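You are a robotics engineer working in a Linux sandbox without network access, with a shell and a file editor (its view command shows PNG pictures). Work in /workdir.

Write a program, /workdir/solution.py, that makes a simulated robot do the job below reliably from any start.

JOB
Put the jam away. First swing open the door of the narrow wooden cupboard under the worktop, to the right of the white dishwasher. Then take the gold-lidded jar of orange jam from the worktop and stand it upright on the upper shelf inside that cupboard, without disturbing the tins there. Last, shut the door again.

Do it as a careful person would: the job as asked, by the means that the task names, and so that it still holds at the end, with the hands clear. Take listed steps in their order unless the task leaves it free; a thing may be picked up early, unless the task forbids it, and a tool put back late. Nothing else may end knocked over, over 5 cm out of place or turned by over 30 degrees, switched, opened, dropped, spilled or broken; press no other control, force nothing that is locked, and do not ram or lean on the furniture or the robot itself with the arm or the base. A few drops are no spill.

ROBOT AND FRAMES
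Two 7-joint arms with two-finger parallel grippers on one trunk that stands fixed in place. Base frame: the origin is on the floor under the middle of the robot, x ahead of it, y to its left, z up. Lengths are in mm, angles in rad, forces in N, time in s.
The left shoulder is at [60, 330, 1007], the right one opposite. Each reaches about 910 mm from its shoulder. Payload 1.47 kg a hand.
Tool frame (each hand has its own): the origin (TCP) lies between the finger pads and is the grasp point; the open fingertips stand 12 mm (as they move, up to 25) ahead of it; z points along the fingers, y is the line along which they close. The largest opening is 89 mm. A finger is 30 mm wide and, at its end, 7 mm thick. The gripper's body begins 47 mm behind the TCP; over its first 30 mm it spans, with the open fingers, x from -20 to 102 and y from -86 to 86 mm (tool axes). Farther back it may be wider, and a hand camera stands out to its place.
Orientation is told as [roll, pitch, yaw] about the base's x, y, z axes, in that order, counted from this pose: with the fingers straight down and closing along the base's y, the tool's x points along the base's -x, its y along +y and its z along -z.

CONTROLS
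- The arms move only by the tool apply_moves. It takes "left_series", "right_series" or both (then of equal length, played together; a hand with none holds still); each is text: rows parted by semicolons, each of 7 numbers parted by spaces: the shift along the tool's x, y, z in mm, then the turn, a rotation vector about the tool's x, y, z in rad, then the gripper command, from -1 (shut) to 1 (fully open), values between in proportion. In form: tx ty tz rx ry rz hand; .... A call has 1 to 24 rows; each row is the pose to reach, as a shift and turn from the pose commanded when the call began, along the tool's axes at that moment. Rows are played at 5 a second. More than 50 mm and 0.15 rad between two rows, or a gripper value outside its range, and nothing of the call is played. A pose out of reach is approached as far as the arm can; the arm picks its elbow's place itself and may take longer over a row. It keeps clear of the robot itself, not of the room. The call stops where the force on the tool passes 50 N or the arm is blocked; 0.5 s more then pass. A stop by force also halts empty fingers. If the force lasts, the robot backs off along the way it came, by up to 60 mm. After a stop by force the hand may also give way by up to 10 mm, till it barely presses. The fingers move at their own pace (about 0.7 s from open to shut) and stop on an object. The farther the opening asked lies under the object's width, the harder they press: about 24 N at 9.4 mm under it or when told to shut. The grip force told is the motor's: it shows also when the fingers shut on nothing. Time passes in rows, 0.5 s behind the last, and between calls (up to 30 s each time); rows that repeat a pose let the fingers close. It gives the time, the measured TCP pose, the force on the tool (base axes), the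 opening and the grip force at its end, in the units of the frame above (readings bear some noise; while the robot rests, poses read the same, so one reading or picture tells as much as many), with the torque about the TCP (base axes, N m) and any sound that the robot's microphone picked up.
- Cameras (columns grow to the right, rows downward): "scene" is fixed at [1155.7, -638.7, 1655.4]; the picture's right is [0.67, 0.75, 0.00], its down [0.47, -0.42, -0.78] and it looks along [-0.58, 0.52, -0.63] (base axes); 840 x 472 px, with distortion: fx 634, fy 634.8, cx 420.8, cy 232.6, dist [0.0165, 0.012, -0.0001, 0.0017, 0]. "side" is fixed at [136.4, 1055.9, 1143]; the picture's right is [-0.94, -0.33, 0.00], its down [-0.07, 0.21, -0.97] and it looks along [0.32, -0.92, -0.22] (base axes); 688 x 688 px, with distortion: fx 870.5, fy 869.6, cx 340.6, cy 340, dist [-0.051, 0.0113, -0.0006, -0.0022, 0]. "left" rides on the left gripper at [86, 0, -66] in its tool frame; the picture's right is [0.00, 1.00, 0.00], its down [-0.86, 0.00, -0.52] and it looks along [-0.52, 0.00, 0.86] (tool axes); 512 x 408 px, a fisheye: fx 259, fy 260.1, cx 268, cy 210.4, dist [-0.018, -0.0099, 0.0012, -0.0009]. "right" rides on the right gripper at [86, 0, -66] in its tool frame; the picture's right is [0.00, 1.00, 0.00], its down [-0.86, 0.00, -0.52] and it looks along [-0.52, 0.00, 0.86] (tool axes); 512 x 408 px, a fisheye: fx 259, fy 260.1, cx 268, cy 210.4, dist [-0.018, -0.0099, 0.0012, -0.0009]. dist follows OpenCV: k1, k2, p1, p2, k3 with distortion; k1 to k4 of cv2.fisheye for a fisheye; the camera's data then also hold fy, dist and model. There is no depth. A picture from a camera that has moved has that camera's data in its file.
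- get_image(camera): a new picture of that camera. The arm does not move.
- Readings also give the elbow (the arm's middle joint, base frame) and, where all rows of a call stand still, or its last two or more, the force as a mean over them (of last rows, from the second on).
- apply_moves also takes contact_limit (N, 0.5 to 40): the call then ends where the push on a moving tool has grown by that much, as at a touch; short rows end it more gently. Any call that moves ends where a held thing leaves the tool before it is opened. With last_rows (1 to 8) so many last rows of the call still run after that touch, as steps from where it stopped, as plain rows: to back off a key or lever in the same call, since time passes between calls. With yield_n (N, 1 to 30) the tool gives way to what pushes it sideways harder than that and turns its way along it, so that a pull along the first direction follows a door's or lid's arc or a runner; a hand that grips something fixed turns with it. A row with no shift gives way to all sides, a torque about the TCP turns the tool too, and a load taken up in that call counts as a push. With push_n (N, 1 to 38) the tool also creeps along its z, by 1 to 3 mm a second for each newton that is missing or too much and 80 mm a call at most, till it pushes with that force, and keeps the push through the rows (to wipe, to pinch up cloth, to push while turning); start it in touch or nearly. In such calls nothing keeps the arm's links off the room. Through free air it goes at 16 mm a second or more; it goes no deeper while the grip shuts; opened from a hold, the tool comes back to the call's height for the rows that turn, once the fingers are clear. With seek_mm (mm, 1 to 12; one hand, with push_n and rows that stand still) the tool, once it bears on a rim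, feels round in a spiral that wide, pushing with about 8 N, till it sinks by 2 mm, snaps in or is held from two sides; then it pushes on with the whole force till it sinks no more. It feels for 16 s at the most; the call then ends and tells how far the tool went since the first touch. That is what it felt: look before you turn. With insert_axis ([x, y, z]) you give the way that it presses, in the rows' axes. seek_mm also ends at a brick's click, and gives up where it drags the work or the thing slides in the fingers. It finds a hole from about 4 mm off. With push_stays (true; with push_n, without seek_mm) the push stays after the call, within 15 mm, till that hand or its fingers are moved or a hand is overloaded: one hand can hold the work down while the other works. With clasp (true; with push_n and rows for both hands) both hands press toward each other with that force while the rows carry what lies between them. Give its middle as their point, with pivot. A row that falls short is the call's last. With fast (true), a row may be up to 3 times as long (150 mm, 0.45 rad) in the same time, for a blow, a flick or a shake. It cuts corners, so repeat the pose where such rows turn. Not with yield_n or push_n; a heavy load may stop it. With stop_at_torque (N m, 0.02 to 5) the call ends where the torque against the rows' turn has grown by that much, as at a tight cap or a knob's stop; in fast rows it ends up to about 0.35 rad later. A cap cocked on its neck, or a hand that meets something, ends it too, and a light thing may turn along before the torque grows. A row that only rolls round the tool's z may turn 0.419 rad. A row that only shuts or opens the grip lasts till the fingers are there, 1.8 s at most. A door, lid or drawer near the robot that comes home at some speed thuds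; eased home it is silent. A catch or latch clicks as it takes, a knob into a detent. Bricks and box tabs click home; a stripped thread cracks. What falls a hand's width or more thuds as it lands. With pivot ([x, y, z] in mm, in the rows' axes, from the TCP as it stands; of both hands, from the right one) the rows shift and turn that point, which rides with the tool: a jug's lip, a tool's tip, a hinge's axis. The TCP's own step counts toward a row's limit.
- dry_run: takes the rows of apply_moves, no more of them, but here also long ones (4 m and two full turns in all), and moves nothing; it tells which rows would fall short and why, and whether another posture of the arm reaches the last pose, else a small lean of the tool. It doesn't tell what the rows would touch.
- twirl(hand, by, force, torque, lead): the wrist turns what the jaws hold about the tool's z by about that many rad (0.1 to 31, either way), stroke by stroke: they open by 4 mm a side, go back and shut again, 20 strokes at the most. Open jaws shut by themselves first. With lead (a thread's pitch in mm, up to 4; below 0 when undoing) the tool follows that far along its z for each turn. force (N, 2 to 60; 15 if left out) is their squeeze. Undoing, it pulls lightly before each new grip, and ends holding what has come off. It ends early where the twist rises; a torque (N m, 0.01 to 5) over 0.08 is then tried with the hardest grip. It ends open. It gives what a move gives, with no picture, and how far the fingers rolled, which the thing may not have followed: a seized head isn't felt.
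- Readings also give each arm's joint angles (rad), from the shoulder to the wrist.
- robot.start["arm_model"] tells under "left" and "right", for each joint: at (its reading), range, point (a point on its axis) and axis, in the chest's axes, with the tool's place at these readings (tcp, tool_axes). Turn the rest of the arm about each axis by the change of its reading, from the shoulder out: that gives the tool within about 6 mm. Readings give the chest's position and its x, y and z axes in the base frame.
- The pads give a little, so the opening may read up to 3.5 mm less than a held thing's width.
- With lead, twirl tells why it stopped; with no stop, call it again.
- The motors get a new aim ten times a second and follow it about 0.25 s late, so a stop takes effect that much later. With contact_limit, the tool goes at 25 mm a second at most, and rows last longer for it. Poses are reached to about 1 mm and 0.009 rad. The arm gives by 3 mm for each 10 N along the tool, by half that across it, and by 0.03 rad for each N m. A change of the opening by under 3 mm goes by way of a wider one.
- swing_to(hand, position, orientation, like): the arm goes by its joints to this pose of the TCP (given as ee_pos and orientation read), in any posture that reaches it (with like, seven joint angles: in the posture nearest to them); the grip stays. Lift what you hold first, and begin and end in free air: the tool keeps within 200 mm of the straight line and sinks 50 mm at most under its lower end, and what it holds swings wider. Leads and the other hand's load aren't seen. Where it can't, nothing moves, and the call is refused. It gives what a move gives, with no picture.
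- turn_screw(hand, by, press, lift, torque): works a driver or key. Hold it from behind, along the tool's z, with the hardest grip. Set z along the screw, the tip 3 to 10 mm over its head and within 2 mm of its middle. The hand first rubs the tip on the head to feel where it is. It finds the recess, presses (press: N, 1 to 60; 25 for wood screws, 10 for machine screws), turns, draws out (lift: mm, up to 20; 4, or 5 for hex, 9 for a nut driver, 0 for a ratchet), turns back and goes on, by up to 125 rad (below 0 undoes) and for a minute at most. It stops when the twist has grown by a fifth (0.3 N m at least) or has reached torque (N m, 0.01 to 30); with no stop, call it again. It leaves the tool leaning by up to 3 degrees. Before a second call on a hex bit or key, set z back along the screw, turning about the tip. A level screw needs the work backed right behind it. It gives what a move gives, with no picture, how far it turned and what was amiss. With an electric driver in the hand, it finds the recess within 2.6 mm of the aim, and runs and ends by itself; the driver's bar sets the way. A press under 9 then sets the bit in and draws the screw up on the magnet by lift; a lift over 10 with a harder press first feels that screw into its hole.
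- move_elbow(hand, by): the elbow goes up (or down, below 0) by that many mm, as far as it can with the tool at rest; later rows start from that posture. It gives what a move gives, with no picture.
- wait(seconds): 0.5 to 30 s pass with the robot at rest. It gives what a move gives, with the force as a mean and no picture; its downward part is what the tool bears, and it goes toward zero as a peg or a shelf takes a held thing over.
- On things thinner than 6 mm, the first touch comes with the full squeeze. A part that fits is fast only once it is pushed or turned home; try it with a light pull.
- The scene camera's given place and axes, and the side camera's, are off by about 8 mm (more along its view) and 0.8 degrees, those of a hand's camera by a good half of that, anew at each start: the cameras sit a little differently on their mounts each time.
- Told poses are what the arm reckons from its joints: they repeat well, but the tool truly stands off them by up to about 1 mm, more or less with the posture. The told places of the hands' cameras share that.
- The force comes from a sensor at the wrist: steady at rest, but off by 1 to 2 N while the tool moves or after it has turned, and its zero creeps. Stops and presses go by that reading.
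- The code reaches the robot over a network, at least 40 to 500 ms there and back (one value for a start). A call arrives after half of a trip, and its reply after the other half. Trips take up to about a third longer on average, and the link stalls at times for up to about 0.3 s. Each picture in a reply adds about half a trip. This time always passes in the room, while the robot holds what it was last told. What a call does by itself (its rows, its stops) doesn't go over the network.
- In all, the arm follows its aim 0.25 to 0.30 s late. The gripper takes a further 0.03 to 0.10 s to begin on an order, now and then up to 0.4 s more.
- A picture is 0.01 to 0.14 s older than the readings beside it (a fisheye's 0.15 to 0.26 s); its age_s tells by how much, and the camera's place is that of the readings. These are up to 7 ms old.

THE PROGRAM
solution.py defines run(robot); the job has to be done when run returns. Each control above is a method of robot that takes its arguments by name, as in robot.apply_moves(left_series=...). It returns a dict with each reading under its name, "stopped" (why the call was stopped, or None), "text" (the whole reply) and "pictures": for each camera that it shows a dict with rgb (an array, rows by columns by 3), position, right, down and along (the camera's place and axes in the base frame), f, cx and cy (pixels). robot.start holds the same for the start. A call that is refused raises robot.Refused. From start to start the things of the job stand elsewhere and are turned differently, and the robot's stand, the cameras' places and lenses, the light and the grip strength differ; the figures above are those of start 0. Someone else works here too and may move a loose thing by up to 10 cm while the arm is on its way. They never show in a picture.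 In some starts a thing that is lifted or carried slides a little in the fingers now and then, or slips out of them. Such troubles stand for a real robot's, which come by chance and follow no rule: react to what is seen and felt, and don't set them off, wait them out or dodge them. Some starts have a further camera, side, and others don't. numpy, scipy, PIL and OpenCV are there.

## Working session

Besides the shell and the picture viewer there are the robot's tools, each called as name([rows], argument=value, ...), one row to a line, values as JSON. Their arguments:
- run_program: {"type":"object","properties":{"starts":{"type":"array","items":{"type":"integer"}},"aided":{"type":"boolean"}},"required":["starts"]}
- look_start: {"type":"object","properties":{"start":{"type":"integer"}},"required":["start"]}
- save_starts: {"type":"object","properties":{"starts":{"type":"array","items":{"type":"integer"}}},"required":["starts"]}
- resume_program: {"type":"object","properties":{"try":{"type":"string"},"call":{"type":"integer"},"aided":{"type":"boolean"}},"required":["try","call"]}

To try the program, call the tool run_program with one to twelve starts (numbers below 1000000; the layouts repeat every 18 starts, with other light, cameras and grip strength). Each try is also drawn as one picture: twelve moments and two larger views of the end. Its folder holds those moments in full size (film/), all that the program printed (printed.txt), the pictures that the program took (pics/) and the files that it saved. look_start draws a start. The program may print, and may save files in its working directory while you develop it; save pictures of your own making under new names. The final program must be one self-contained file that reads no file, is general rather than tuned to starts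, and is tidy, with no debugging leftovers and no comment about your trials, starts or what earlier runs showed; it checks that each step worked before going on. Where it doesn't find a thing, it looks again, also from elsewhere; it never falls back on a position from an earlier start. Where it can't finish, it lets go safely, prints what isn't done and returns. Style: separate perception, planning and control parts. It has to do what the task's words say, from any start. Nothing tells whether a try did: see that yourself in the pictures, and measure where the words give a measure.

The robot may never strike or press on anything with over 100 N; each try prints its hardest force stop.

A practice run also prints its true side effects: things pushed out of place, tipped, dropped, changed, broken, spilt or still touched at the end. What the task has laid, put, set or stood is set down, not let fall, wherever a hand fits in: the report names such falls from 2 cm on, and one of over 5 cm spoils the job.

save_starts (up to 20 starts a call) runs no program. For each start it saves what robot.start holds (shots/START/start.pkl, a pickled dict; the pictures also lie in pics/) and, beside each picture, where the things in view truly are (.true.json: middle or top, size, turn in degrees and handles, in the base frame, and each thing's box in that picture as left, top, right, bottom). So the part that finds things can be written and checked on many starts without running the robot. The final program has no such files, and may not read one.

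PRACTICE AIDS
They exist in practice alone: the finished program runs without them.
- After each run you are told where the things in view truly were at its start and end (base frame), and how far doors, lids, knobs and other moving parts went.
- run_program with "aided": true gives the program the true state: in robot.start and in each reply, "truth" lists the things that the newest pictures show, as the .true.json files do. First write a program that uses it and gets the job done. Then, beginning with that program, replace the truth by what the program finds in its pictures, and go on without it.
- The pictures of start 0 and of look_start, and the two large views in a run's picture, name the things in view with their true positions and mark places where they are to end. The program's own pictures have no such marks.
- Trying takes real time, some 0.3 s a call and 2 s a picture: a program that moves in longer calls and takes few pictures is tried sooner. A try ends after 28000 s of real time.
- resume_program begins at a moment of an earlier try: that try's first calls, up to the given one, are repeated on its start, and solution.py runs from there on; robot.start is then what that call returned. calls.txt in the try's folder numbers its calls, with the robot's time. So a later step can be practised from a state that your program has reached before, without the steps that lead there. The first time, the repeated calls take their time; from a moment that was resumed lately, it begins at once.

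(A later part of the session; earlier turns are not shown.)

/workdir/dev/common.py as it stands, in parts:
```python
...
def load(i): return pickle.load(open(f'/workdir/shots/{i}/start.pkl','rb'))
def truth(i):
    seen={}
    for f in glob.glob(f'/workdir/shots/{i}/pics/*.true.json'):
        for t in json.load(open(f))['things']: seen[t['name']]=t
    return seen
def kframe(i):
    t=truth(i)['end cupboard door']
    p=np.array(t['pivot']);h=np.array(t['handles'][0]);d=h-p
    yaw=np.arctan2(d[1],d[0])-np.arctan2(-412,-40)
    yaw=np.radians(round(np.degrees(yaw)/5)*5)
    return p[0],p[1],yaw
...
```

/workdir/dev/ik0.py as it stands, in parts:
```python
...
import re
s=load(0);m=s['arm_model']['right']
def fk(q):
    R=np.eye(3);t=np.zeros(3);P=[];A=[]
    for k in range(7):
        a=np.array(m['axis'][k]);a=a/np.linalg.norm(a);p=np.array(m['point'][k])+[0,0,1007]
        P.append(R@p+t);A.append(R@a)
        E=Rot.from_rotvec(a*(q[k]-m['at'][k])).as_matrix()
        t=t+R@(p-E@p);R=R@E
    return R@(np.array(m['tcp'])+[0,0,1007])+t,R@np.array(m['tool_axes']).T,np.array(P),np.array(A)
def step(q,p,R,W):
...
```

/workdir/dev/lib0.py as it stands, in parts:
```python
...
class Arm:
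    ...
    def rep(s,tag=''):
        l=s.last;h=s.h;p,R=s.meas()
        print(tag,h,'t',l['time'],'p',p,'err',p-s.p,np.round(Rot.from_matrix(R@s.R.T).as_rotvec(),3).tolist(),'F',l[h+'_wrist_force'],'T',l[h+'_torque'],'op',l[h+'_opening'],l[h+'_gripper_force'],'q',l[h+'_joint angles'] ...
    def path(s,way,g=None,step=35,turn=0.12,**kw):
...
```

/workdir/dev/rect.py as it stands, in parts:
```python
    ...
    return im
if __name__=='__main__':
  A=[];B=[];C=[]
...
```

```bash
mkdir -p /workdir/src && cd /workdir/src && cat > a_model.py <<'E'
"""Put the jam away: open the cupboard, stand the jar on its upper shelf, shut the door.

The file has five parts: the shapes of things, perception, planning, control and the job.
Lengths are in mm and angles in rad.  The fingers always close along a level line, so a tool
pose is five numbers: x, y, z, yaw and tilt.  With a negative tilt the fingers point towards
the yaw and the camera is underneath; with a positive one they point away, camera on top.
"""
from dataclasses import dataclass, replace
from itertools import product

import cv2
import numpy as np
from scipy.ndimage import map_coordinates
from scipy.optimize import least_squares
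from scipy.spatial.transform import Rotation

# ======================================================================================
# Shapes of things
# ======================================================================================

DEG = np.pi / 180
HANDS = ("left", "right")
UP = np.array([0.0, 0.0, 1.0])
FINGERS_DOWN = np.diag([-1.0, 1.0, -1.0])
FULL_OPENING = 89.0

# Cupboard frame: origin on the floor under the hinge, x into the cupboard, y to the left.
# A box is (low corner, high corner).
WORKTOP_Z, SHELF_Z = 900.0, 519.0
DOOR_WIDTH, DOOR_THICKNESS, DOOR_BOTTOM, DOOR_TOP = 447.0, 18.0, 151.0, 866.0
HANDLE = np.array([-40.0, -412.0, 745.0])
HANDLE_THICKNESS = 12.0
WORKTOP = ((-30, -460, 868), (620, 2000, WORKTOP_Z))
DOOR = ((0, -DOOR_WIDTH, DOOR_BOTTOM), (DOOR_THICKNESS, 0, DOOR_TOP))
DOOR_HANDLE = ((-47, -420, 672), (0, -404, 818))
FURNITURE = (
    WORKTOP,
    ((18, -450, 0), (620, -430, 868)),           # right side of the cupboard
    ((18, -18, 0), (620, 30, 868)),              # left side
    ((18, -450, 848), (620, 0, 868)),            # top rail
    ((25, -450, 0), (620, 0, SHELF_Z)),          # shelf and all below it
    ((-60, 30, 0), (620, 2000, 868)),            # dishwasher with its handle and buttons
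    ((340, -460, 900), (620, 2000, 1220)),       # kettle and rolls at the back
    ((20, 140, 900), (620, 2000, 1060)),         # dish rack
    ((260, -460, 1380), (620, 2000, 2400)),      # wall cupboards
    ((-3000, -1300, 0), (700, -1035, 2400)),     # side wall with its switch
    ((620, -1300, 0), (900, 2000, 2400)),        # back wall
)

# Base frame.
TRUNK = (
    ((-140, -465, 675), (162, 465, 740)),        # crossbeam
    ((-90, -90, 0), (90, 90, 680)),              # pillar
    ((-135, -30, 740), (-70, 30, 1450)),         # mast
    ((-140, -75, 1420), (10, 75, 1570)),         # head
)

JAR_RADIUS, JAR_SHOULDER, JAR_HEIGHT = 36.0, 78.0, 106.0
LID_RADIUS, LID_BOTTOM = 30.5, 92.0


class Trouble(Exception):
    """A step did not work; the message says what was seen or felt."""


def wrap(angle):
    return (angle + np.pi) % (2 * np.pi) - np.pi


def unit(vectors):
    return vectors / (np.linalg.norm(vectors, axis=-1, keepdims=True) + 1e-12)


def heading(yaw):
    return np.array([np.cos(yaw), np.sin(yaw), 0.0])


def bearing(vector):
    return np.arctan2(vector[1], vector[0])


def spin(points, angle):
    """Turn points about the vertical; the angle may be an array that broadcasts with them."""
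    x, y, z = np.moveaxis(np.asarray(points, float), -1, 0)
    c, s = np.cos(angle), np.sin(angle)
    return np.stack(np.broadcast_arrays(c * x - s * y, s * x + c * y, z), -1)


def tool_axes(poses):
    """The rotation matrices (columns: the tool's x, y, z) of one pose or an array of them."""
    poses = np.asarray(poses, float)
    turn = Rotation.from_euler("yz", poses[..., [4, 3]].reshape(-1, 2)).as_matrix()
    return (turn @ FINGERS_DOWN).reshape(poses.shape[:-1] + (3, 3))


def shifted(pose, shift):
    return np.r_[pose[:3] + shift, pose[3:]]


@dataclass(frozen=True)
class Cupboard:
    """Where the cupboard's frame lies in the base frame, and how far its door is open."""
    x: float
    y: float
    yaw: float
    door: float = 0.0

    def to_base(self, points, swing=0.0):
        """Base coordinates of cupboard points, or of door points with the door at `swing`."""
        return spin(points, self.yaw - swing) + [self.x, self.y, 0.0]

    def to_local(self, points, swing=0.0):
        return spin(np.asarray(points) - [self.x, self.y, 0.0], swing - self.yaw)


@dataclass(frozen=True)
class Jar:
    """The middle of the jar's bottom and the direction from there to its lid."""
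    foot: np.ndarray
    axis: np.ndarray

    @property
    def upright(self):
        return self.axis[2] > 0.9

    def at(self, height):
        return self.foot + height * self.axis


E
cat > c_plan.py <<'E'
# ======================================================================================
# Planning
# ======================================================================================

AJAR, WIDE_OPEN = 32 * DEG, 95 * DEG
TRAVEL_Z = 1070.0           # the tool crosses the room at this height or more
WRIST_BEHIND_TCP = 247.0
GRIP_HEIGHT = 52.0          # of the pads over the jar's bottom
GRIP_AHEAD = 4.0            # of the jar's axis before the TCP, to keep the palm off the lid
HOVER = 22.0                # of the jar over the shelf on its way in

# Balls that cover the hand: x, y, z in the tool frame, and the radius.
FINGER_BALLS = np.array([(0, 50, 0, 20), (0, -50, 0, 20), (0, 0, 0, 30)], float)
HAND_BALLS = np.array([(0, 64, -56, 22), (0, -64, -56, 22), (0, 20, -82, 37), (0, -20, -82, 37),
                       (0, 0, -135, 42), (-44, 0, -98, 27), (88, 0, -74, 23), (55, 0, -100, 12),
                       (0, 0, -190, 42), (0, 0, -245, 46)], float)
# Balls that cover the arm: a joint, the distance from its point along its axis, the radius.
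FOREARM_BALLS = ((5, 0, 48), (5, 48, 40), (5, -48, 40), (4, -80, 62), (4, -160, 52),
                 (4, -240, 52), (4, -320, 55))
UPPER_ARM_BALLS = ((3, 60, 58), (3, -60, 58), (2, -90, 58), (2, -180, 62))
SHOULDER_RADIUS, COLUMN_RADIUS = 100.0, 60.0


class Kinematics:
    """One arm's geometry.  Its methods take whole arrays of postures at once."""

    def __init__(self, model, chest):
        self.at = np.array(model["at"])
        self.low, self.high = np.array(model["range"]).T
        self.points = np.array(model["point"]) + chest
        self.axes = unit(np.array(model["axis"]))
        self.tcp = np.array(model["tcp"]) + chest
        self.tool = np.array(model["tool_axes"]).T
        self.shoulder = self.points[0]
        self.outward = np.sign(self.axes[0, 2])
        self.radii = np.r_[FINGER_BALLS[:, 3], HAND_BALLS[:, 3],
                           [radius for _, _, radius in FOREARM_BALLS + UPPER_ARM_BALLS]]

    def forward(self, joints):
        """TCP, tool axes, joint points and joint axes for an (n, 7) array of postures."""
        turn = np.broadcast_to(np.eye(3), (len(joints), 3, 3))
        shift = np.zeros((len(joints), 3))
        points, axes = [], []
        for point, axis, angle in zip(self.points, self.axes, (joints - self.at).T):
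            points.append(turn @ point + shift)
            axes.append(turn @ axis)
            turn = turn @ Rotation.from_rotvec(angle[:, None] * axis).as_matrix()
            shift = points[-1] - turn @ point
        return turn @ self.tcp + shift, turn @ self.tool, np.stack(points, 1), np.stack(axes, 1)

    def reach(self, joints, poses):
        """The postures nearest to `joints` that reach nearby poses, and their misses in mm."""
        goal = tool_axes(poses)
        for _ in range(3):
            tcp, tool, points, axes = self.forward(joints)
            twist = Rotation.from_matrix(goal @ tool.transpose(0, 2, 1)).as_rotvec()
            error = np.c_[(poses[:, :3] - tcp) / 1000, twist]
            rates = np.concatenate([np.cross(axes, (tcp[:, None] - points) / 1000), axes], 2)
            gram = rates.transpose(0, 2, 1) @ rates + 1e-5 * np.eye(6)
            step = (rates @ np.linalg.solve(gram, error[..., None]))[..., 0]
            joints = joints + step.clip(-0.4, 0.4)
        return joints, 1000 * np.linalg.norm(error * [1, 1, 1, 0.2, 0.2, 0.2], axis=1)

    def balls(self, joints):
        """The middles of the balls that cover fingers, hand and arm, in the order of radii."""
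        tcp, tool, points, axes = self.forward(joints)
        hand = tcp[:, None] + np.r_[FINGER_BALLS, HAND_BALLS][:, :3] @ tool.transpose(0, 2, 1)
        arm = [points[:, joint] + self.outward * along * axes[:, joint]
               for joint, along, _ in FOREARM_BALLS + UPPER_ARM_BALLS]
        return np.concatenate([hand, np.stack(arm, 1)], 1)


def box_distance(points, boxes):
    """The distance of each point from the nearest of the boxes."""
    nearest = np.inf
    for low, high in boxes:
        outside = points - points.clip(low, high)
        nearest = np.minimum(nearest, np.einsum("...k,...k", outside, outside))
    return np.sqrt(nearest)


def ball_distance(points, middles, radii):
    """The distance of each point from the nearest of the balls."""
    apart = points[..., None, :] - middles
    return (np.sqrt(np.einsum("...k,...k", apart, apart)) - radii).min(-1)


@dataclass
class Leg:
    """A stretch of a route.  `door` is the door's angle at its end if the leg swings it."""
    poses: list
    door: float = None
    touches: bool = False


@dataclass
class Route:
    """One way to do a step: named legs in their order, and how unwelcome this way is."""
    hand: str
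    legs: dict
    cost: float = 0.0

    def __getitem__(self, name):
        return self.legs[name].poses


def transit(shoulder, start, goal):
    """Poses from start to goal that lead the wrist round the shoulder rather than past it."""
    def about_shoulder(pose):
        wrist = pose[:3] - WRIST_BEHIND_TCP * tool_axes(pose)[:, 2] - shoulder
        return np.array([np.hypot(*wrist[:2]), bearing(wrist)])

    poses = np.linspace(start, goal, 7)
    radius, angle = np.linspace(about_shoulder(start), about_shoulder(goal), 7).T
    wrists = shoulder[:2] + radius[:, None] * np.c_[np.cos(angle), np.sin(angle)]
    poses[:, :2] = wrists + WRIST_BEHIND_TCP * tool_axes(poses)[:, :2, 2]
    return list(poses[1:])


def overhead(pose):
    return np.r_[pose[:2], max(pose[2], TRAVEL_Z), pose[3:]]


def swing_angles(start, end):
    return np.linspace(start, end, int(abs(end - start) / (4 * DEG)) + 2)


def handle_routes(cupboard, end):
    """Ways to take the door by its handle and swing it to the angle `end`."""
    def holding(angle, skew, tilt):
        return np.r_[cupboard.to_base(HANDLE - [6, 0, 0], angle),
                     cupboard.yaw - angle + skew, tilt]

    def before(pose):
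        return shifted(pose, 60 * UP - 70 * heading(pose[3]))

    angles = swing_angles(cupboard.door, end)
    skews = np.array([-20, 0, 20]) * DEG
    for hand, first, last, tilt in product(HANDS, skews, skews, (-40 * DEG, -50 * DEG)):
        arc = [holding(angle, skew, tilt)
               for angle, skew in zip(angles, np.linspace(first, last, len(angles)))]
        above = [np.r_[overhead(before(pose))[:4], -15 * DEG] for pose in (arc[0], arc[-1])]
        yield Route(hand, {"come": Leg([above[0], before(arc[0])]),
                           "take": Leg(arc[:1], touches=True),
                           "swing": Leg(arc[1:], door=end, touches=True),
                           "free": Leg([before(arc[-1])], touches=True),
                           "leave": Leg([above[1]])},
                    cost=2 * (abs(first) + abs(last) + abs(last - first)))


def edge_routes(cupboard, end):
    """Ways to set the fingers astride the open door's top edge and swing it to `end`."""
    angles = swing_angles(cupboard.door, end)
    for hand, radius, side, tilt in product(HANDS, (280, 340, 400), (-1, 1),
                                            np.array([-20, 0, 20]) * DEG):
        edge = [DOOR_THICKNESS / 2, -radius, DOOR_TOP - 4]
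        arc = [np.r_[cupboard.to_base(edge, angle), cupboard.yaw - angle + side * np.pi / 2, tilt]
               for angle in angles]
        yield Route(hand, {"come": Leg([overhead(arc[0]), shifted(arc[0], 90 * UP)]),
                           "take": Leg(arc[:1], touches=True),
                           "swing": Leg(arc[1:], door=end, touches=True),
                           "free": Leg([shifted(arc[-1], 90 * UP)], touches=True),
                           "leave": Leg([overhead(arc[-1])])},
                    cost=2 * abs(tilt) + abs(radius - 340) / 200)


def look_routes(places, target, hands=HANDS):
    """Ways to bring a hand to one of the places with its camera turned to the target."""
    for hand, place, on_top in product(hands, places, (False, True)):
        sight = target - place
        dip = np.arctan2(-sight[2], np.hypot(*sight[:2]))
        if on_top:
            pose = np.r_[place, bearing(sight) + np.pi, min(115 * DEG - dip, 70 * DEG)]
        else:
            pose = np.r_[place, bearing(sight), dip - 65 * DEG]
        yield Route(hand, {"come": Leg([overhead(pose), pose]), "leave": Leg([overhead(pose)])})


def park_routes(hand):
    """Ways to hold a hand out at its own side, where the other has room to work."""
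    side = 1 if hand == "left" else -1
    for (x, y), turn in product(((300, 560), (340, 520)), (-130 * DEG, 130 * DEG)):
        pose = np.array([x, side * y, 1180, side * 45 * DEG + turn, 0])
        yield Route(hand, {"come": Leg([pose])}, cost=(560 - y) / 40)


def jar_grasps(jar, shoulder, dip):
    """Poses that hold the jar's body so that the fingers dip by `dip` once it is upright."""
    if jar.upright:
        yaws = bearing(shoulder - jar.foot) + np.arange(-60, 61, 20) * DEG
        tilt = np.pi / 2 - dip
    else:
        yaws, tilt = [bearing(-jar.axis)], -dip
    for yaw in yaws:
        pose = np.r_[jar.at(GRIP_HEIGHT), yaw, tilt]
        yield shifted(pose, -GRIP_AHEAD * tool_axes(pose)[:, 2])


def jar_routes(cupboard, jar, spots, shoulders):
    """Ways to take the jar and stand it on one of the spots: (x, y, skew of the hand, cost)."""
    for hand, dip in product(shoulders, np.array([20, 30]) * DEG):
        tilt = np.pi / 2 - dip
        for grasp, (x, y, skew, cost), extra in product(
                jar_grasps(jar, shoulders[hand], dip), spots, np.array([-25, 0, 25]) * DEG):
            yaw = grasp[3] + wrap(cupboard.yaw + skew + np.pi - grasp[3])
            stand = np.r_[cupboard.to_base([x, y, SHELF_Z + GRIP_HEIGHT]), yaw, tilt]
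            stand = shifted(stand, -GRIP_AHEAD * tool_axes(stand)[:, 2])
            hover = shifted(stand, HOVER * UP)
            mouth = shifted(hover, (x + 25) / np.cos(skew) * heading(yaw) + 25 * UP)
            lane = cupboard.to_local(mouth[:3])[1]
            low, high = (np.r_[cupboard.to_base([-105, lane, z]), yaw + extra, tilt]
                         for z in (720, 1000))
            if jar.upright:
                near = shifted(grasp, 85 * heading(grasp[3]) + 45 * UP)
                lift = [shifted(grasp, 24 * UP), shifted(grasp, 48 * UP)]
            else:
                near = shifted(grasp, 110 * UP)
                lift = [shifted(grasp, 70 * UP), np.r_[grasp[:3] + 70 * UP, grasp[3], tilt]]
            yield Route(hand, {"come": Leg([overhead(near)]),
                               "near": Leg([near], touches=True),
                               "take": Leg([grasp], touches=True),
                               "lift": Leg(lift, touches=True),
                               "carry": Leg([high, low, mouth], touches=True),
                               "enter": Leg([hover], touches=True),
                               "stand": Leg([stand], touches=True),
                               "free": Leg([mouth], touches=True),
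                               "leave": Leg([low, overhead(high)], touches=True)},
                        cost=cost + 3 * dip + abs(extra))


class Planner:
    """Chooses among routes by playing them through on a model of the arms and the room."""

    def __init__(self, start):
        chest = np.array(start["chest position"])
        self.arms = {hand: Kinematics(start["arm_model"][hand], chest) for hand in HANDS}
        self.shoulders = {hand: arm.shoulder for hand, arm in self.arms.items()}

    def rank(self, routes, states, cupboard, jar=None, avoid_other=False):
        """The feasible routes, best first, each led in from where its hand is now.

        `states` gives each hand's pose and joint angles.
        """
        routes, ranked = list(routes), []
        for hand, other in (HANDS, HANDS[::-1]):
            pose, joints = states[hand]
            led_in = [way for route in routes if route.hand == hand
                      for way in self._lead_in(route, pose)]
            if not led_in:
                continue
            balls = [(shoulder - drop * UP, COLUMN_RADIUS if drop else SHOULDER_RADIUS)
                     for shoulder in self.shoulders.values() for drop in (0, 110, 170, 230)]
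            if avoid_other:
                balls += zip(self.arms[other].balls(states[other][1][None])[0],
                             self.arms[other].radii)
            costs = self._play(self.arms[hand], led_in, pose, joints, cupboard, jar, balls)
            ranked += [replace(route, cost=route.cost + cost)
                       for route, cost in zip(led_in, costs) if np.isfinite(cost)]
        return sorted(ranked, key=lambda route: route.cost)

    def _lead_in(self, route, pose):
        """The route with a transit before it, once for each way round that the hand may turn."""
        first = route["come"][0]
        short = wrap(first[3] - pose[3])
        for turn in (short, short - np.copysign(2 * np.pi, short)):
            winding = np.array([0, 0, 0, pose[3] + turn - first[3], 0])
            legs = {name: replace(leg, poses=[each + winding for each in leg.poses])
                    for name, leg in route.legs.items()}
            come = legs["come"].poses
            come[:1] = [overhead(pose),
                        *transit(self.shoulders[route.hand], overhead(pose), come[0])]
            yield replace(route, legs=legs)

    def _play(self, arm, routes, pose, joints, cupboard, jar, balls):
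        """The cost of each route (all of one shape); infinite if it fails or hits something."""
        alive = np.arange(len(routes))
        poses, joints = np.tile(pose, (len(routes), 1)), np.tile(joints, (len(routes), 1))
        gaps = np.full((len(routes), len(arm.radii)), np.inf)
        slack, travel = np.full(len(routes), np.inf), np.zeros(len(routes))
        least_gaps = np.minimum(self._gaps(arm, joints[:1], cupboard, jar, balls, False) - 3, 4)
        least_slack = min(np.minimum(joints - arm.low, arm.high - joints).min() - 0.02, 0.08)
        door = cupboard.door
        for name, leg in routes[0].legs.items():
            doors = np.linspace(door, door if leg.door is None else leg.door, len(leg.poses) + 1)
            for index in range(len(leg.poses)):
                goals = np.array([route[name][index] for route in routes])
                steps = int(np.abs((goals - poses)[alive] / [45, 45, 45, 0.25, 0.25]).max()) + 1
                for share in np.arange(1, steps + 1) / steps:
                    door = doors[index] + share * (doors[index + 1] - doors[index])
                    moved, miss = arm.reach(joints[alive], (poses + share * (goals - poses))[alive])
                    travel[alive] += np.linalg.norm(moved - joints[alive], axis=1)
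                    joints[alive] = moved
                    slack[alive] = np.minimum(
                        slack[alive], np.minimum(moved - arm.low, arm.high - moved).min(1))
                    gaps[alive] = np.minimum(gaps[alive], self._gaps(
                        arm, moved, replace(cupboard, door=door), jar, balls, leg.touches))
                    alive = alive[(miss < 2) & (slack[alive] > least_slack)
                                  & (gaps[alive] > least_gaps).all(1)]
                    if not len(alive):
                        return np.full(len(routes), np.inf)
                poses = goals
        tightness = ((1 - gaps / 50).clip(0) ** 2).sum(1) + (1 - slack / 0.4).clip(0) ** 2
        costs = np.full(len(routes), np.inf)
        costs[alive] = (4 * tightness + 0.15 * travel)[alive]
        return costs

    @staticmethod
    def _gaps(arm, joints, cupboard, jar, balls, touches):
        """The free space round each ball of the arm.  Fingers at work are left out."""
        middles = arm.balls(joints)
        gaps = np.minimum.reduce([
            box_distance(cupboard.to_local(middles), FURNITURE),
            box_distance(cupboard.to_local(middles, cupboard.door), (DOOR, DOOR_HANDLE)),
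            box_distance(middles, TRUNK)])
        lower, upper = slice(-len(UPPER_ARM_BALLS) - 3), slice(-len(UPPER_ARM_BALLS), None)
        others = [ball_distance(middles[:, lower], *map(np.array, zip(*balls))),
                  ball_distance(middles[:, lower], middles[:, None, upper], arm.radii[upper])]
        if jar is not None and not touches:
            others.append(ball_distance(middles[:, lower], np.array([jar.at(35), jar.at(75)]), 45))
        gaps[:, lower] = np.minimum.reduce([gaps[:, lower], *others])
        if touches:
            gaps[:, :len(FINGER_BALLS)] = np.inf
        return gaps - arm.radii


E
cd /workdir/dev && cat > tplan.py <<'E'
import sys,time,types
from common import load,truth,kframe
src=open('../src/a_model.py').read()+open('../src/c_plan.py').read()
exec(src)
np.set_printoptions(precision=2,suppress=True,linewidth=200)
def play(pl,route,states):
    pose,q=states[route.hand];arm=pl.arms[route.hand];q=q[None]
    for leg in route.legs.values():
        for g in leg.poses:
            for p in np.linspace(pose,g,int(np.abs((g-pose)/[30,30,30,.15,.15]).max())+2)[1:]: q,_=arm.reach(q,p[None])
            pose=g
    states[route.hand]=(pose,q[0])
def job(s,cup,jar):
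    pl=Planner(s);out=[]
    st={h:(np.r_[s[h+'_ee_pos'],0,0],np.array(s[h+'_joint angles'])) for h in HANDS}
    def do(name,routes,cup,jar,info=lambda r:''):
        t=time.time();routes=list(routes);r=pl.rank(routes,st,cup,jar)
        if not r: out.append(name+' FAIL');return
        h=r[0].hand;o=HANDS[1-HANDS.index(h)]
        if abs(st[o][0][1])<500:
            p=pl.rank(park_routes(o),st,cup,jar,True)
            if not p: out.append('park FAIL')
            else: play(pl,p[0],st)
        r2=pl.rank([x for x in routes if x.hand==h],st,cup,jar,True)
        if not r2: out.append(name+' FAIL2');return
        out.append(f'{name} {h[0]} n={len(r2)} c={r2[0].cost:.1f} {info(r2[0])} {time.time()-t:.0f}s')
        play(pl,r2[0],st)
    do('H',handle_routes(cup,AJAR),cup,jar);cup=replace(cup,door=AJAR)
    do('E',edge_routes(cup,WIDE_OPEN),cup,jar);cup=replace(cup,door=WIDE_OPEN)
    do('L',look_routes(cup.to_base([[-150,-300,830],[-150,-200,830]]),cup.to_base([120,-230,SHELF_Z])),cup,jar)
    spots=[(85,-320,k*DEG,abs(k*DEG)) for k in (-30,-15,0,15)]
    do('J',jar_routes(cup,jar,spots,pl.shoulders),cup,jar,lambda r:np.round([wrap(r[k][0][3]-np.pi-cup.yaw)/DEG for k in('take','carry','stand')]+[90-r['stand'][0][4]/DEG]))
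    do('E',edge_routes(cup,AJAR),cup,None);cup=replace(cup,door=AJAR)
    do('H',handle_routes(cup,0),cup,None)
    return ' | '.join(out)
if __name__=='__main__':
  for i in map(int,sys.argv[1:]):
    s=load(i);j=truth(i)['apricot jam jar']['centre']
    print(i,job(s,Cupboard(*kframe(i)),Jar(np.array([j[0],j[1],900.]),UP)),flush=True)
E
export OMP_NUM_THREADS=1; (python3 tplan.py 0 1 3 4 7 > a.txt 2>&1 & python3 tplan.py 8 12 13 14 15 > b.txt 2>&1; wait; cat a.txt b.txt)
```

```text
0 H r n=5 c=5.9  1s | E l n=8 c=1.7  1s | L l n=3 c=0.6  0s | J r n=8 c=5.9 [-26. -40. -15.  30.] 2s | E l n=11 c=1.4  1s | H l n=3 c=6.2  0s
1 H r n=6 c=5.9  1s | E r n=7 c=0.9  1s | L l n=3 c=0.5  0s | J r n=22 c=3.6 [-16. -30. -30.  30.] 2s | E r n=7 c=1.1  0s | H r n=6 c=6.0  0s
3 H r n=3 c=6.0  1s | E r n=6 c=0.9  1s | L l n=3 c=0.5  0s | J r n=21 c=3.4 [-27. -30. -30.  30.] 2s | E r n=7 c=1.1  1s | H r n=6 c=5.9  0s
4 H r n=9 c=6.5  0s | E l n=7 c=1.1  1s | L r n=4 c=0.5  0s | J l n=1 c=5.1 [  2. -40. -15.  30.] 2s | E l n=8 c=1.2  0s | H r n=9 c=6.8  1s
7 H r n=12 c=4.8  1s | E l n=1 c=2.9  1s | L r n=3 c=0.5  0s | J r n=35 c=3.9 [-12. -15. -15.  30.] 2s | E l n=2 c=2.2  1s | park FAIL | H FAIL2
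8 H r n=3 c=10.1  0s | E l n=7 c=1.2  0s | L r n=2 c=0.7  0s | J r n=7 c=5.3 [ 16. -30. -30.  30.] 2s | park FAIL | E FAIL2 | H FAIL
12 H r n=12 c=4.2  0s | E l n=1 c=2.9  1s | L r n=3 c=0.5  0s | J r n=32 c=3.7 [-25. -30. -30.  30.] 2s | E l n=2 c=2.2  0s | park FAIL | H FAIL2
13 H r n=1 c=6.1  0s | E l n=12 c=1.3  1s | L l n=4 c=0.7  0s | J FAIL | E l n=11 c=1.3  0s | H r n=3 c=7.5  0s
14 H r n=5 c=7.6  0s | E l n=7 c=1.2  1s | L r n=3 c=0.5  0s | J r n=1 c=6.6 [-14. -55. -30.  30.] 2s | E l n=7 c=1.0  0s | H FAIL
15 H r n=10 c=6.9  1s | E l n=8 c=1.2  1s | L r n=3 c=0.5  0s | J l n=6 c=5.3 [-16. -40. -15.  30.] 3s | E l n=9 c=1.2  1s | H r n=6 c=6.6  1s
```

```bash
cd /workdir/dev && python3 - <<'E'
s=open('tplan.py').read()
s=s.replace("exec(src)","""import collections,os
WHY=collections.Counter()
src=src.replace("                    alive = alive[(miss < 2)","                    why(routes[0].hand,name,index,miss,slack[alive]<=least_slack,np.minimum(moved - arm.low, arm.high - moved),gaps[alive]-least_gaps)\\n                    alive = alive[(miss < 2)")
NAMES='f f f link link body body neck box cam stalk j7 j7b w w w fa1 fa2 fa3 fa4 el el ua ua'.split()
def why(h,name,index,miss,lim,sl,g):
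    if name=='come': index='T' if index<7 else index
    for k in range(len(miss)):
        r='miss' if miss[k]>=2 else f'q{sl[k].argmin()+1}' if lim[k] else NAMES[g[k].argmin()] if g[k].min()<=0 else None
        if r: WHY[f'{h[0]}:{name}{index if name!="swing" else ""}:{r}']+=1
exec(src)""")
s=s.replace("t=time.time();routes=list(routes);r=pl.rank(routes,st,cup,jar)","t=time.time();routes=list(routes);WHY.clear();r=pl.rank(routes,st,cup,jar)\n        if name in os.environ.get('V',''): print('  ',name,collections.Counter(x.hand for x in r),' '.join(f'{k}={v}' for k,v in sorted(WHY.items())))")
open('tplan.py','w').write(s)
E
export OMP_NUM_THREADS=1 V=HJ; (python3 tplan.py 1 4 > a.txt 2>&1 & python3 tplan.py 8 13 14 > b.txt 2>&1; wait; cat a.txt b.txt)
```

```text
   H Counter({'right': 6}) l:come7:miss=3 l:comeT:miss=6 l:comeT:q7=18 l:free0:el=1 l:leave0:miss=1 l:swing:el=7 r:come7:miss=18 r:comeT:q7=12
   J Counter({'right': 22, 'left': 6}) l:carry0:el=12 l:carry0:miss=32 l:carry0:q5=37 l:carry0:q6=1 l:carry1:el=9 l:carry1:q5=2 l:carry1:q7=9 l:carry1:w=2 l:carry2:fa3=1 l:carry2:miss=1 l:carry2:q2=3 l:carry2:q5=2 l:carry2:q7=3 l:comeT:miss=24 l:comeT:q7=168 l:enter0:link=10 l:free0:miss=2 l:near0:miss=12 r:carry0:miss=38 r:carry0:q1=21 r:carry0:q5=5 r:carry0:q7=1 r:carry1:miss=6 r:carry1:q1=3 r:carry1:q5=2 r:carry1:q7=29 r:carry2:q7=11 r:comeT:miss=12 r:comeT:q7=168 r:enter0:link=1 r:enter0:q1=2 r:leave0:q7=2 r:leave1:miss=1 r:near0:q7=12
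   H Counter({'right': 6, 'left': 4}) l:come7:miss=15 l:comeT:q7=12 l:leave0:miss=2 l:swing:miss=3 r:comeT:q7=18 r:leave0:miss=6 r:swing:q5=6
1 H r n=6 c=5.9  1s | E r n=7 c=0.9  0s | L l n=3 c=0.5  0s | J r n=22 c=3.6 [-16. -30. -30.  30.] 2s | E r n=7 c=1.1  0s | H r n=6 c=6.0  0s
   H Counter({'right': 9}) l:come7:miss=6 l:comeT:q7=24 l:swing:cam=1 l:swing:q5=5 r:comeT:q7=18 r:free0:cam=3 r:free0:j7b=2 r:free0:w=3 r:swing:cam=1
   J Counter({'right': 12, 'left': 1}) l:carry0:fa3=1 l:carry0:fa4=1 l:carry0:miss=53 l:carry0:q5=24 l:carry0:q7=11 l:carry1:el=1 l:carry1:fa2=1 l:carry1:j7=3 l:carry1:miss=1 l:carry1:q7=34 l:carry1:w=3 l:carry2:fa3=1 l:carry2:j7b=7 l:carry2:q7=12 l:comeT:miss=12 l:comeT:q7=168 l:free0:miss=1 l:leave1:miss=1 r:carry0:el=14 r:carry0:fa3=3 r:carry0:fa4=3 r:carry0:miss=32 r:carry0:q1=3 r:carry0:q5=1 r:carry0:q6=6 r:carry0:q7=3 r:carry1:fa3=1 r:carry1:fa4=2 r:carry1:miss=1 r:carry1:q1=1 r:carry1:q7=11 r:carry1:w=2 r:carry2:q7=11 r:comeT:j7b=24 r:comeT:miss=12 r:comeT:q7=168 r:enter0:fa1=7 r:enter0:fa2=5 r:enter0:q7=1 r:stand0:q7=1 r:take0:miss=12
   H Counter({'right': 9}) l:come7:fa1=6 l:come7:q2=18 l:come7:q4=6 l:comeT:q7=6 r:come7:j7b=6 r:come7:w=3 r:comeT:q7=18
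4 H r n=9 c=6.5  1s | E l n=7 c=1.1  1s | L r n=4 c=0.5  0s | J l n=1 c=5.1 [  2. -40. -15.  30.] 2s | E l n=8 c=1.2  0s | H r n=9 c=6.8  1s
   H Counter({'right': 3}) l:come7:miss=24 l:comeT:q7=12 r:comeT:q7=18 r:free0:j7b=5 r:free0:miss=3 r:free0:w=6 r:swing:cam=1
   J Counter({'right': 7, 'left': 2}) l:carry0:miss=45 l:carry0:q5=21 l:carry0:q7=14 l:carry1:fa4=1 l:carry1:j7=2 l:carry1:miss=2 l:carry1:q5=4 l:carry1:q7=42 l:carry1:w=5 l:carry2:j7b=8 l:carry2:q5=2 l:carry2:q7=7 l:carry2:w=1 l:comeT:miss=12 l:comeT:q7=168 r:carry0:miss=21 r:carry0:q5=6 r:carry1:el=3 r:carry1:fa4=6 r:carry1:q7=1 r:carry2:j7b=1 r:carry2:q7=5 r:comeT:el=72 r:comeT:fa1=12 r:comeT:q7=168 r:enter0:fa1=8 r:enter0:miss=2 r:near0:fa1=12 r:take0:el=12
   H Counter() l:come7:cam=6 l:come7:q4=3 l:come7:w=9 l:comeT:q7=18 r:come7:cam=6 r:come7:miss=3 r:come7:w=6 r:comeT:miss=18 r:take0:miss=3
8 H r n=3 c=10.1  1s | E l n=7 c=1.2  1s | L r n=2 c=0.7  0s | J r n=7 c=5.3 [ 16. -30. -30.  30.] 2s | park FAIL | E FAIL2 | H FAIL
   H Counter({'right': 1}) l:comeT:miss=18 l:comeT:q7=18 r:come7:miss=6 r:comeT:q7=18 r:free0:fa4=1 r:leave0:miss=2 r:leave0:q1=2 r:swing:el=6
   J Counter() l:carry0:miss=42 l:carry0:q5=2 l:carry0:q7=2 l:carry1:fa1=1 l:carry1:fa3=2 l:carry1:miss=2 l:carry1:q7=3 l:carry1:w=3 l:carry2:el=5 l:carry2:miss=21 l:carry2:q2=8 l:carry2:q7=1 l:comeT:miss=72 l:comeT:q7=144 l:enter0:el=2 l:enter0:miss=20 l:enter0:q2=6 r:carry0:miss=42 r:carry0:q1=23 r:carry1:q1=1 r:carry2:miss=1 r:carry2:q1=6 r:carry2:q2=11 r:comeT:miss=24 r:comeT:q1=24 r:comeT:q6=36 r:comeT:q7=132 r:enter0:link=6 r:enter0:miss=8 r:enter0:q2=6 r:free0:miss=1 r:near0:miss=12 r:stand0:q2=3
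   H Counter({'right': 3}) l:come7:miss=6 l:comeT:q7=24 l:leave0:miss=4 l:swing:miss=2 r:come7:miss=6 r:comeT:q7=18 r:leave0:miss=6 r:leave0:q6=3
13 H r n=1 c=6.1  1s | E l n=12 c=1.3  1s | L l n=4 c=0.7  0s | J FAIL | E l n=11 c=1.3  0s | H r n=3 c=7.5  1s
   H Counter({'right': 5}) l:come7:miss=6 l:comeT:q7=24 l:swing:cam=3 l:take0:cam=3 r:come7:fa1=6 r:comeT:q7=18 r:free0:j7b=1 r:swing:cam=6
   J Counter({'left': 2, 'right': 1}) l:carry0:fa4=1 l:carry0:miss=33 l:carry0:q5=22 l:carry0:q7=14 l:carry1:el=1 l:carry1:fa1=1 l:carry1:fa3=2 l:carry1:j7=2 l:carry1:miss=1 l:carry1:neck=4 l:carry1:q7=24 l:carry1:w=3 l:carry2:j7=2 l:carry2:j7b=10 l:carry2:q5=2 l:carry2:q7=6 l:carry2:w=1 l:comeT:miss=12 l:comeT:q7=168 l:leave1:miss=1 l:near0:j7b=24 r:carry0:fa1=3 r:carry0:fa2=2 r:carry0:fa4=6 r:carry0:miss=21 r:carry0:q4=2 r:carry0:w=23 r:carry1:el=2 r:carry1:fa1=1 r:carry1:fa3=2 r:carry1:fa4=8 r:carry2:fa4=1 r:comeT:fa1=72 r:comeT:q7=168 r:take0:el=12 r:take0:fa4=12
   H Counter() l:come7:fa1=3 l:come7:q4=3 l:come7:w=18 l:comeT:q7=12 r:come7:fa3=6 r:come7:miss=6 r:comeT:q7=18 r:free0:miss=3 r:leave0:miss=2 r:swing:cam=1
14 H r n=5 c=7.6  0s | E l n=7 c=1.2  1s | L r n=3 c=0.5  0s | J r n=1 c=6.6 [-14. -55. -30.  30.] 2s | E l n=7 c=1.0  1s | H FAIL
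```

```bash
cd /workdir/src && python3 - <<'E'
s=open('c_plan.py').read()
a=s.index('def transit(');b=s.index('def overhead')
s=s[:a]+s[b:]
a=s.index('def park_routes');b=s.index('def jar_grasps')
s=s[:a]+'''def park_routes(hand):
    """Ways to hold a hand out at its own side, where the other has room to work."""
    side = 1 if hand == "left" else -1
    for (x, y), yaw in product(((300, 560), (340, 520)), np.arange(0, 360, 45) * DEG):
        yield Route(hand, {"come": Leg([np.array([x, side * y, 1180, yaw, 0])])},
                    cost=(560 - y) / 40)


'''+s[b:]
s=s.replace('''    legs: dict
    cost: float = 0.0
''','''    legs: dict
    cost: float = 0.0
    posture: np.ndarray = None      # the joint angles to begin it in, once it is planned
''')
s=s.replace('''    def reach(self, joints, poses):''','''    def reach(self, joints, poses, rounds=3):''').replace("for _ in range(3):\n            tcp","for _ in range(rounds):\n            tcp")
s=s.replace('''    def balls(self, joints):''','''    def slack(self, joints):
        """How far each posture is from its nearest joint limit."""
        return np.minimum(joints - self.low, self.high - joints).min(-1)

    def balls(self, joints):''')
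a=s.index('class Planner')
s=s[:a]+'''class Planner:
    """Plays one arm's routes through on a model of the robot and the room."""

    SAMPLES = 1500

    def __init__(self, arms, hand, cupboard, jar=None, other_posture=None):
        self.arm, self.cupboard, self.jar = arms[hand], cupboard, jar
        self.random = np.random.default_rng(0)
        balls = [(arm.shoulder - drop * UP, COLUMN_RADIUS if drop else SHOULDER_RADIUS)
                 for arm in arms.values() for drop in (0, 110, 170, 230)]
        if other_posture is not None:
            other = arms[other_hand(hand)]
            balls += zip(other.balls(other_posture[None])[0], other.radii)
        self.fixed_balls = [np.array(column) for column in zip(*balls)]

    def rank(self, routes, posture):
        """The feasible routes, best first, each with a posture to begin it in."""
        routes = [routes[index % len(routes)] for index in range(max(self.SAMPLES, 8 * len(routes)))]
        seeds = self.random.uniform(self.arm.low, self.arm.high, (len(routes), 7))
        seeds[::7] = posture
        starts, miss = self.arm.reach(seeds, np.array([route["come"][0] for route in routes]), 25)
        starts = wrap(starts)
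        usable = np.flatnonzero((miss < 0.5) & (self.arm.slack(starts) > 0.1))
        if not len(usable):
            return []
        costs = self._play([routes[index] for index in usable], starts[usable])
        costs += 0.2 * np.linalg.norm(starts[usable] - posture, axis=1)
        ranked = [replace(routes[index], cost=routes[index].cost + cost, posture=starts[index])
                  for index, cost in zip(usable, costs) if np.isfinite(cost)]
        return sorted(ranked, key=lambda route: route.cost)

    def joint_path(self, start, goal):
        """Postures that lead from start to goal through free air, or None."""
        spread = np.linspace(0, 1.2, 300)[:, None]
        vias = (start + goal) / 2 + spread * self.random.normal(size=(len(spread), 7))
        vias = vias.clip(self.arm.low + 0.1, self.arm.high - 0.1)
        paths = np.concatenate([np.linspace(start, vias, 20), np.linspace(vias, goal, 20)])
        middles = self.arm.balls(paths.reshape(-1, 7))
        gaps = self.gaps(middles, self.cupboard.door).reshape(*paths.shape[:2], -1)
        heights = middles[:, :len(FINGER_BALLS), 2].min(1).reshape(paths.shape[:2])
        needed = np.minimum(np.minimum(gaps[0], gaps[-1]) - 5, 30)
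        floor = min(heights[0, 0], heights[-1, 0], TRAVEL_Z) - 25
        clear = (gaps > needed).all((0, 2)) & (heights > floor).all(0)
        if not clear.any():
            return None
        lengths = np.linalg.norm(vias - start, axis=1) + np.linalg.norm(goal - vias, axis=1)
        return [start, vias[np.where(clear, lengths, np.inf).argmin()], goal]

    def _play(self, routes, joints):
        """The cost of each route (all of one shape); infinite if it fails or hits something."""
        arm, door = self.arm, self.cupboard.door
        alive = np.arange(len(routes))
        poses = np.array([route["come"][0] for route in routes])
        gaps = np.full((len(routes), len(arm.radii)), np.inf)
        slack, travel = np.full(len(routes), np.inf), np.zeros(len(routes))
        for name, leg in routes[0].legs.items():
            doors = np.linspace(door, door if leg.door is None else leg.door, len(leg.poses) + 1)
            for index in range(len(leg.poses)):
                goals = np.array([route[name][index] for route in routes])
                steps = int(np.abs((goals - poses)[alive] / [35, 35, 35, 0.15, 0.15]).max()) + 1
                for share in np.arange(1, steps + 1) / steps:
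                    door = doors[index] + share * (doors[index + 1] - doors[index])
                    moved, miss = arm.reach(joints[alive], (poses + share * (goals - poses))[alive])
                    stride = np.linalg.norm(moved - joints[alive], axis=1)
                    joints[alive] = moved
                    travel[alive] += stride + 4 * (stride - 0.3).clip(0)
                    slack[alive] = np.minimum(slack[alive], arm.slack(moved))
                    gaps[alive] = np.minimum(gaps[alive],
                                             self.gaps(arm.balls(moved), door, leg.touches))
                    alive = alive[(miss < 2) & (slack[alive] > 0.08) & (gaps[alive] > 4).all(1)]
                    if not len(alive):
                        return np.full(len(routes), np.inf)
                poses = goals
        tightness = ((1 - gaps / 50).clip(0) ** 2).sum(1) + (1 - slack / 0.4).clip(0) ** 2
        costs = np.full(len(routes), np.inf)
        costs[alive] = (4 * tightness + 0.15 * travel)[alive]
        return costs

    def gaps(self, middles, door, touches=False):
        """The free space round each ball of the arm.  Fingers at work are left out."""
        radii = self.arm.radii
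        gaps = np.minimum.reduce([
            box_distance(self.cupboard.to_local(middles), FURNITURE),
            box_distance(self.cupboard.to_local(middles, door), (DOOR, DOOR_HANDLE)),
            box_distance(middles, TRUNK)])
        lower, upper = slice(-len(UPPER_ARM_BALLS) - 3), slice(-len(UPPER_ARM_BALLS), None)
        others = [ball_distance(middles[:, lower], *self.fixed_balls),
                  ball_distance(middles[:, lower], middles[:, None, upper], radii[upper])]
        if self.jar is not None and not touches:
            jar_balls = np.array([self.jar.at(35), self.jar.at(75)])
            others.append(ball_distance(middles[:, lower], jar_balls, 45))
        gaps[:, lower] = np.minimum.reduce([gaps[:, lower], *others])
        if touches:
            gaps[:, :len(FINGER_BALLS)] = np.inf
        return gaps - radii


'''
open('c_plan.py','w').write(s)
s=open('a_model.py').read()
s=s.replace('''def wrap(angle):''','''def other_hand(hand):
    return HANDS[1 - HANDS.index(hand)]


def wrap(angle):''')
open('a_model.py','w').write(s)
E
cd /workdir/dev && cat > tplan.py <<'E'
import sys,time,types,collections,os
from common import load,truth,kframe
src=open('../src/a_model.py').read()+open('../src/c_plan.py').read()
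WHY=collections.Counter()
src=src.replace("                    alive = alive[(miss < 2)","                    why(routes[0].hand,name,index,miss,slack[alive]<=0.08,np.minimum(moved - arm.low, arm.high - moved),gaps[alive]-4)\n                    alive = alive[(miss < 2)")
src=src.replace("        return costs\n","        k=(costs+[r.cost for r in routes]).argmin();TIGHT[routes[0].hand]=' '.join(f'{NAMES[j]}={gaps[k,j]:.0f}' for j in range(len(NAMES)) if gaps[k,j]<25)+f' sl={slack[k]:.2f} tr={travel[k]:.0f}'\n        return costs\n")
TIGHT={}
NAMES='f f f link link body body neck box cam stalk j7 j7b w w w fa1 fa2 fa3 fa4 el el ua ua'.split()
def why(h,name,index,miss,lim,sl,g):
    if not os.environ.get('V'): return
    for k in range(len(miss)):
        r='miss' if miss[k]>=2 else f'q{sl[k].argmin()+1}' if lim[k] else NAMES[g[k].argmin()] if g[k].min()<=0 else None
        if r: WHY[f'{h[0]}:{name}{index if name!="swing" else ""}:{r}']+=1
exec(src)
np.set_printoptions(precision=1,suppress=True,linewidth=200)
def job(s,cup,jar):
    arms={h:Kinematics(s['arm_model'][h],np.array(s['chest position'])) for h in HANDS};out=[]
    st={h:np.array(s[h+'_joint angles']) for h in HANDS}
    def do(name,routes,cup,jar,info=lambda r:''):
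        if name not in os.environ.get('D','HELJeh'): return
        routes=list(routes)
        for h in HANDS:
            t=time.time();WHY.clear();pl=Planner(arms,h,cup,jar);r=pl.rank([x for x in routes if x.hand==h],st[h])
            if name in os.environ.get('V',''): out.append('      '+' '.join(f'{k}={v}' for k,v in WHY.most_common(12)))
            if r: out.append(f'  {name} {h[0]} n={len(r)} c={r[0].cost:.1f} {info(r[0])} q={r[0].posture} {TIGHT[h]} path={pl.joint_path(st[h],r[0].posture) is not None} {time.time()-t:.1f}s')
    do('H',handle_routes(cup,AJAR),cup,jar,lambda r:np.round([wrap(r['take'][0][3]-cup.yaw)/DEG,wrap(r['swing'][-1][3]-cup.yaw+AJAR)/DEG,r['take'][0][4]/DEG]));cup=replace(cup,door=AJAR)
    do('E',edge_routes(cup,WIDE_OPEN),cup,jar);cup=replace(cup,door=WIDE_OPEN)
    do('L',look_routes(cup.to_base([[-150,-300,830],[-150,-200,830]]),cup.to_base([120,-230,SHELF_Z])),cup,jar)
    spots=[(85,-320,k*DEG,abs(k*DEG)) for k in (-30,-15,0,15)]
    do('J',jar_routes(cup,jar,spots,{h:a.shoulder for h,a in arms.items()}),cup,jar,lambda r:np.round([wrap(r[k][0][3]-np.pi-cup.yaw)/DEG for k in('take','carry','stand')]+[90-r['stand'][0][4]/DEG]))
    do('e',edge_routes(cup,AJAR),cup,None);cup=replace(cup,door=AJAR)
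    do('h',handle_routes(cup,0),cup,None)
    return '\n'.join(out)
if __name__=='__main__':
  for i in map(int,sys.argv[1:]):
    s=load(i);j=truth(i)['apricot jam jar']['centre']
    print(i,job(s,Cupboard(*kframe(i)),Jar(np.array([j[0],j[1],900.]),UP)),flush=True)
E
export OMP_NUM_THREADS=1 D=HEJ; (python3 tplan.py 1 4 7 > a.txt 2>&1 & python3 tplan.py 8 13 14 > b.txt 2>&1; wait; cat a.txt b.txt)
```

```text
1   H l n=49 c=4.9 [  0.   0. -50.] q=[ 0.5  1.2  1.9  0.8 -1.8  2.  -1.9] box=25 sl=0.43 tr=6 path=True 1.1s
  H r n=142 c=5.3 [  0.   0. -50.] q=[-1.1  1.1  2.1  2.  -1.1  1.7 -2. ] box=25 sl=0.30 tr=6 path=True 1.1s
  E l n=213 c=1.6  q=[ 1.   0.2 -0.3  1.5  0.1  1.5 -1.5]  sl=0.43 tr=4 path=True 1.4s
  E r n=166 c=1.3  q=[ 0.6 -0.1 -0.   1.8 -0.   1.4 -0.4]  sl=0.87 tr=4 path=True 1.2s
  J l n=10 c=5.2 [29.  0.  0. 30.] q=[ 1.3  0.7 -0.6  1.3 -0.7  1.2  1.6] link=24 sl=0.31 tr=8 path=True 1.5s
  J r n=84 c=4.2 [-36. -30. -30.  30.] q=[ 0.8  0.4  0.   1.5 -1.1  1.3  1.8]  sl=0.40 tr=6 path=True 1.8s
4   H l n=1 c=11.8 [  0. -20. -40.] q=[-0.   1.2  2.1  1.8 -1.3  1.9 -2. ] body=14 body=16 box=13 sl=0.17 tr=10 path=True 1.0s
  H r n=161 c=6.5 [-20. -20. -50.] q=[ 0.6 -0.4  0.2  2.2 -0.2  1.5 -1.2] body=24 box=23 sl=0.72 tr=5 path=True 1.3s
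  E l n=192 c=1.6  q=[ 0.8 -0.1  0.1  1.9  0.   1.4  1.1]  sl=0.43 tr=4 path=True 1.2s
  J l n=34 c=4.6 [-38. -30. -30.  30.] q=[ 0.9  0.5 -0.6  1.5  1.4  1.1 -1.7]  sl=0.30 tr=9 path=True 1.4s
  J r n=55 c=4.3 [ -2. -30. -30.  30.] q=[-1.4 -0.3  2.   1.9 -0.9  1.2  1.8]  sl=0.33 tr=5 path=True 1.5s
7   H r n=96 c=5.4 [  0.   0. -50.] q=[ 0.3 -0.5 -0.2  2.3 -0.3  1.2 -2.1] box=25 sl=0.36 tr=9 path=True 1.1s
  E l n=24 c=3.1  q=[ 1.2  0.7 -0.1  0.8 -0.2  1.6  1.3]  sl=0.76 tr=5 path=True 0.8s
  J r n=126 c=3.6 [-32. -15. -15.  30.] q=[-1.2 -0.4  1.3  2.1 -0.7  1.1  1.8]  sl=0.49 tr=5 path=True 1.8s
8   H l n=3 c=12.2 [  0. -20. -40.] q=[-0.3  1.2  2.2  2.  -1.2  1.8 -2. ] body=14 body=16 box=13 sl=0.11 tr=8 path=True 1.1s
  H r n=59 c=9.8 [-20. -20. -40.] q=[ 0.  -0.4  0.8  2.   0.   1.5 -1.2] body=14 body=18 box=13 sl=0.78 tr=5 path=True 1.2s
  E l n=182 c=1.6  q=[-0.6 -0.7  0.9  2.   0.6  1.6  0.5]  sl=0.47 tr=4 path=True 1.1s
  J l n=32 c=5.0 [ -7. -40. -15.  30.] q=[ 1.   0.1 -0.2  2.2 -0.3 -0.2  0.3]  sl=0.46 tr=11 path=True 1.2s
  J r n=49 c=4.4 [ 16. -15. -15.  30.] q=[-1.6  0.7  2.6  2.5 -1.4  1.5  1.9]  sl=0.38 tr=6 path=True 0.9s
13   H r n=77 c=4.7 [  0.   0. -50.] q=[-0.9  1.   1.9  1.7 -1.1  1.6 -2.2] box=25 sl=0.52 tr=6 path=True 0.9s
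  E l n=299 c=1.4  q=[ 0.2  0.8  1.1  0.8 -0.8  1.8 -1.2]  sl=0.47 tr=4 path=True 1.1s
  E r n=74 c=1.6  q=[ 0.7  0.1 -0.3  1.7  0.   1.4 -0.6]  sl=0.80 tr=4 path=True 0.9s
  J r n=34 c=4.7 [ 17. -15. -15.  30.] q=[-0.7  0.3  1.   1.9 -1.6  0.1  1.3]  sl=0.34 tr=9 path=True 1.5s
14   H r n=94 c=7.6 [-20. -20. -50.] q=[ 0.7 -0.6  0.1  2.3 -0.2  1.6 -1.2] link=19 body=24 box=23 sl=0.55 tr=5 path=True 0.8s
  E l n=188 c=1.6  q=[ 1.1 -0.1 -0.1  1.9 -0.   1.4  1.2]  sl=0.39 tr=4 path=True 1.0s
  J l n=14 c=4.7 [-74. -30. -30.  30.] q=[ 1.   0.8 -0.7  1.   1.5  1.6 -1.7]  sl=0.36 tr=12 path=True 1.0s
  J r n=8 c=4.8 [-14. -30. -30.  30.] q=[ 1.4 -0.4 -0.5  2.3 -1.1  1.8  2.2]  sl=0.38 tr=6 path=True 0.8s
```

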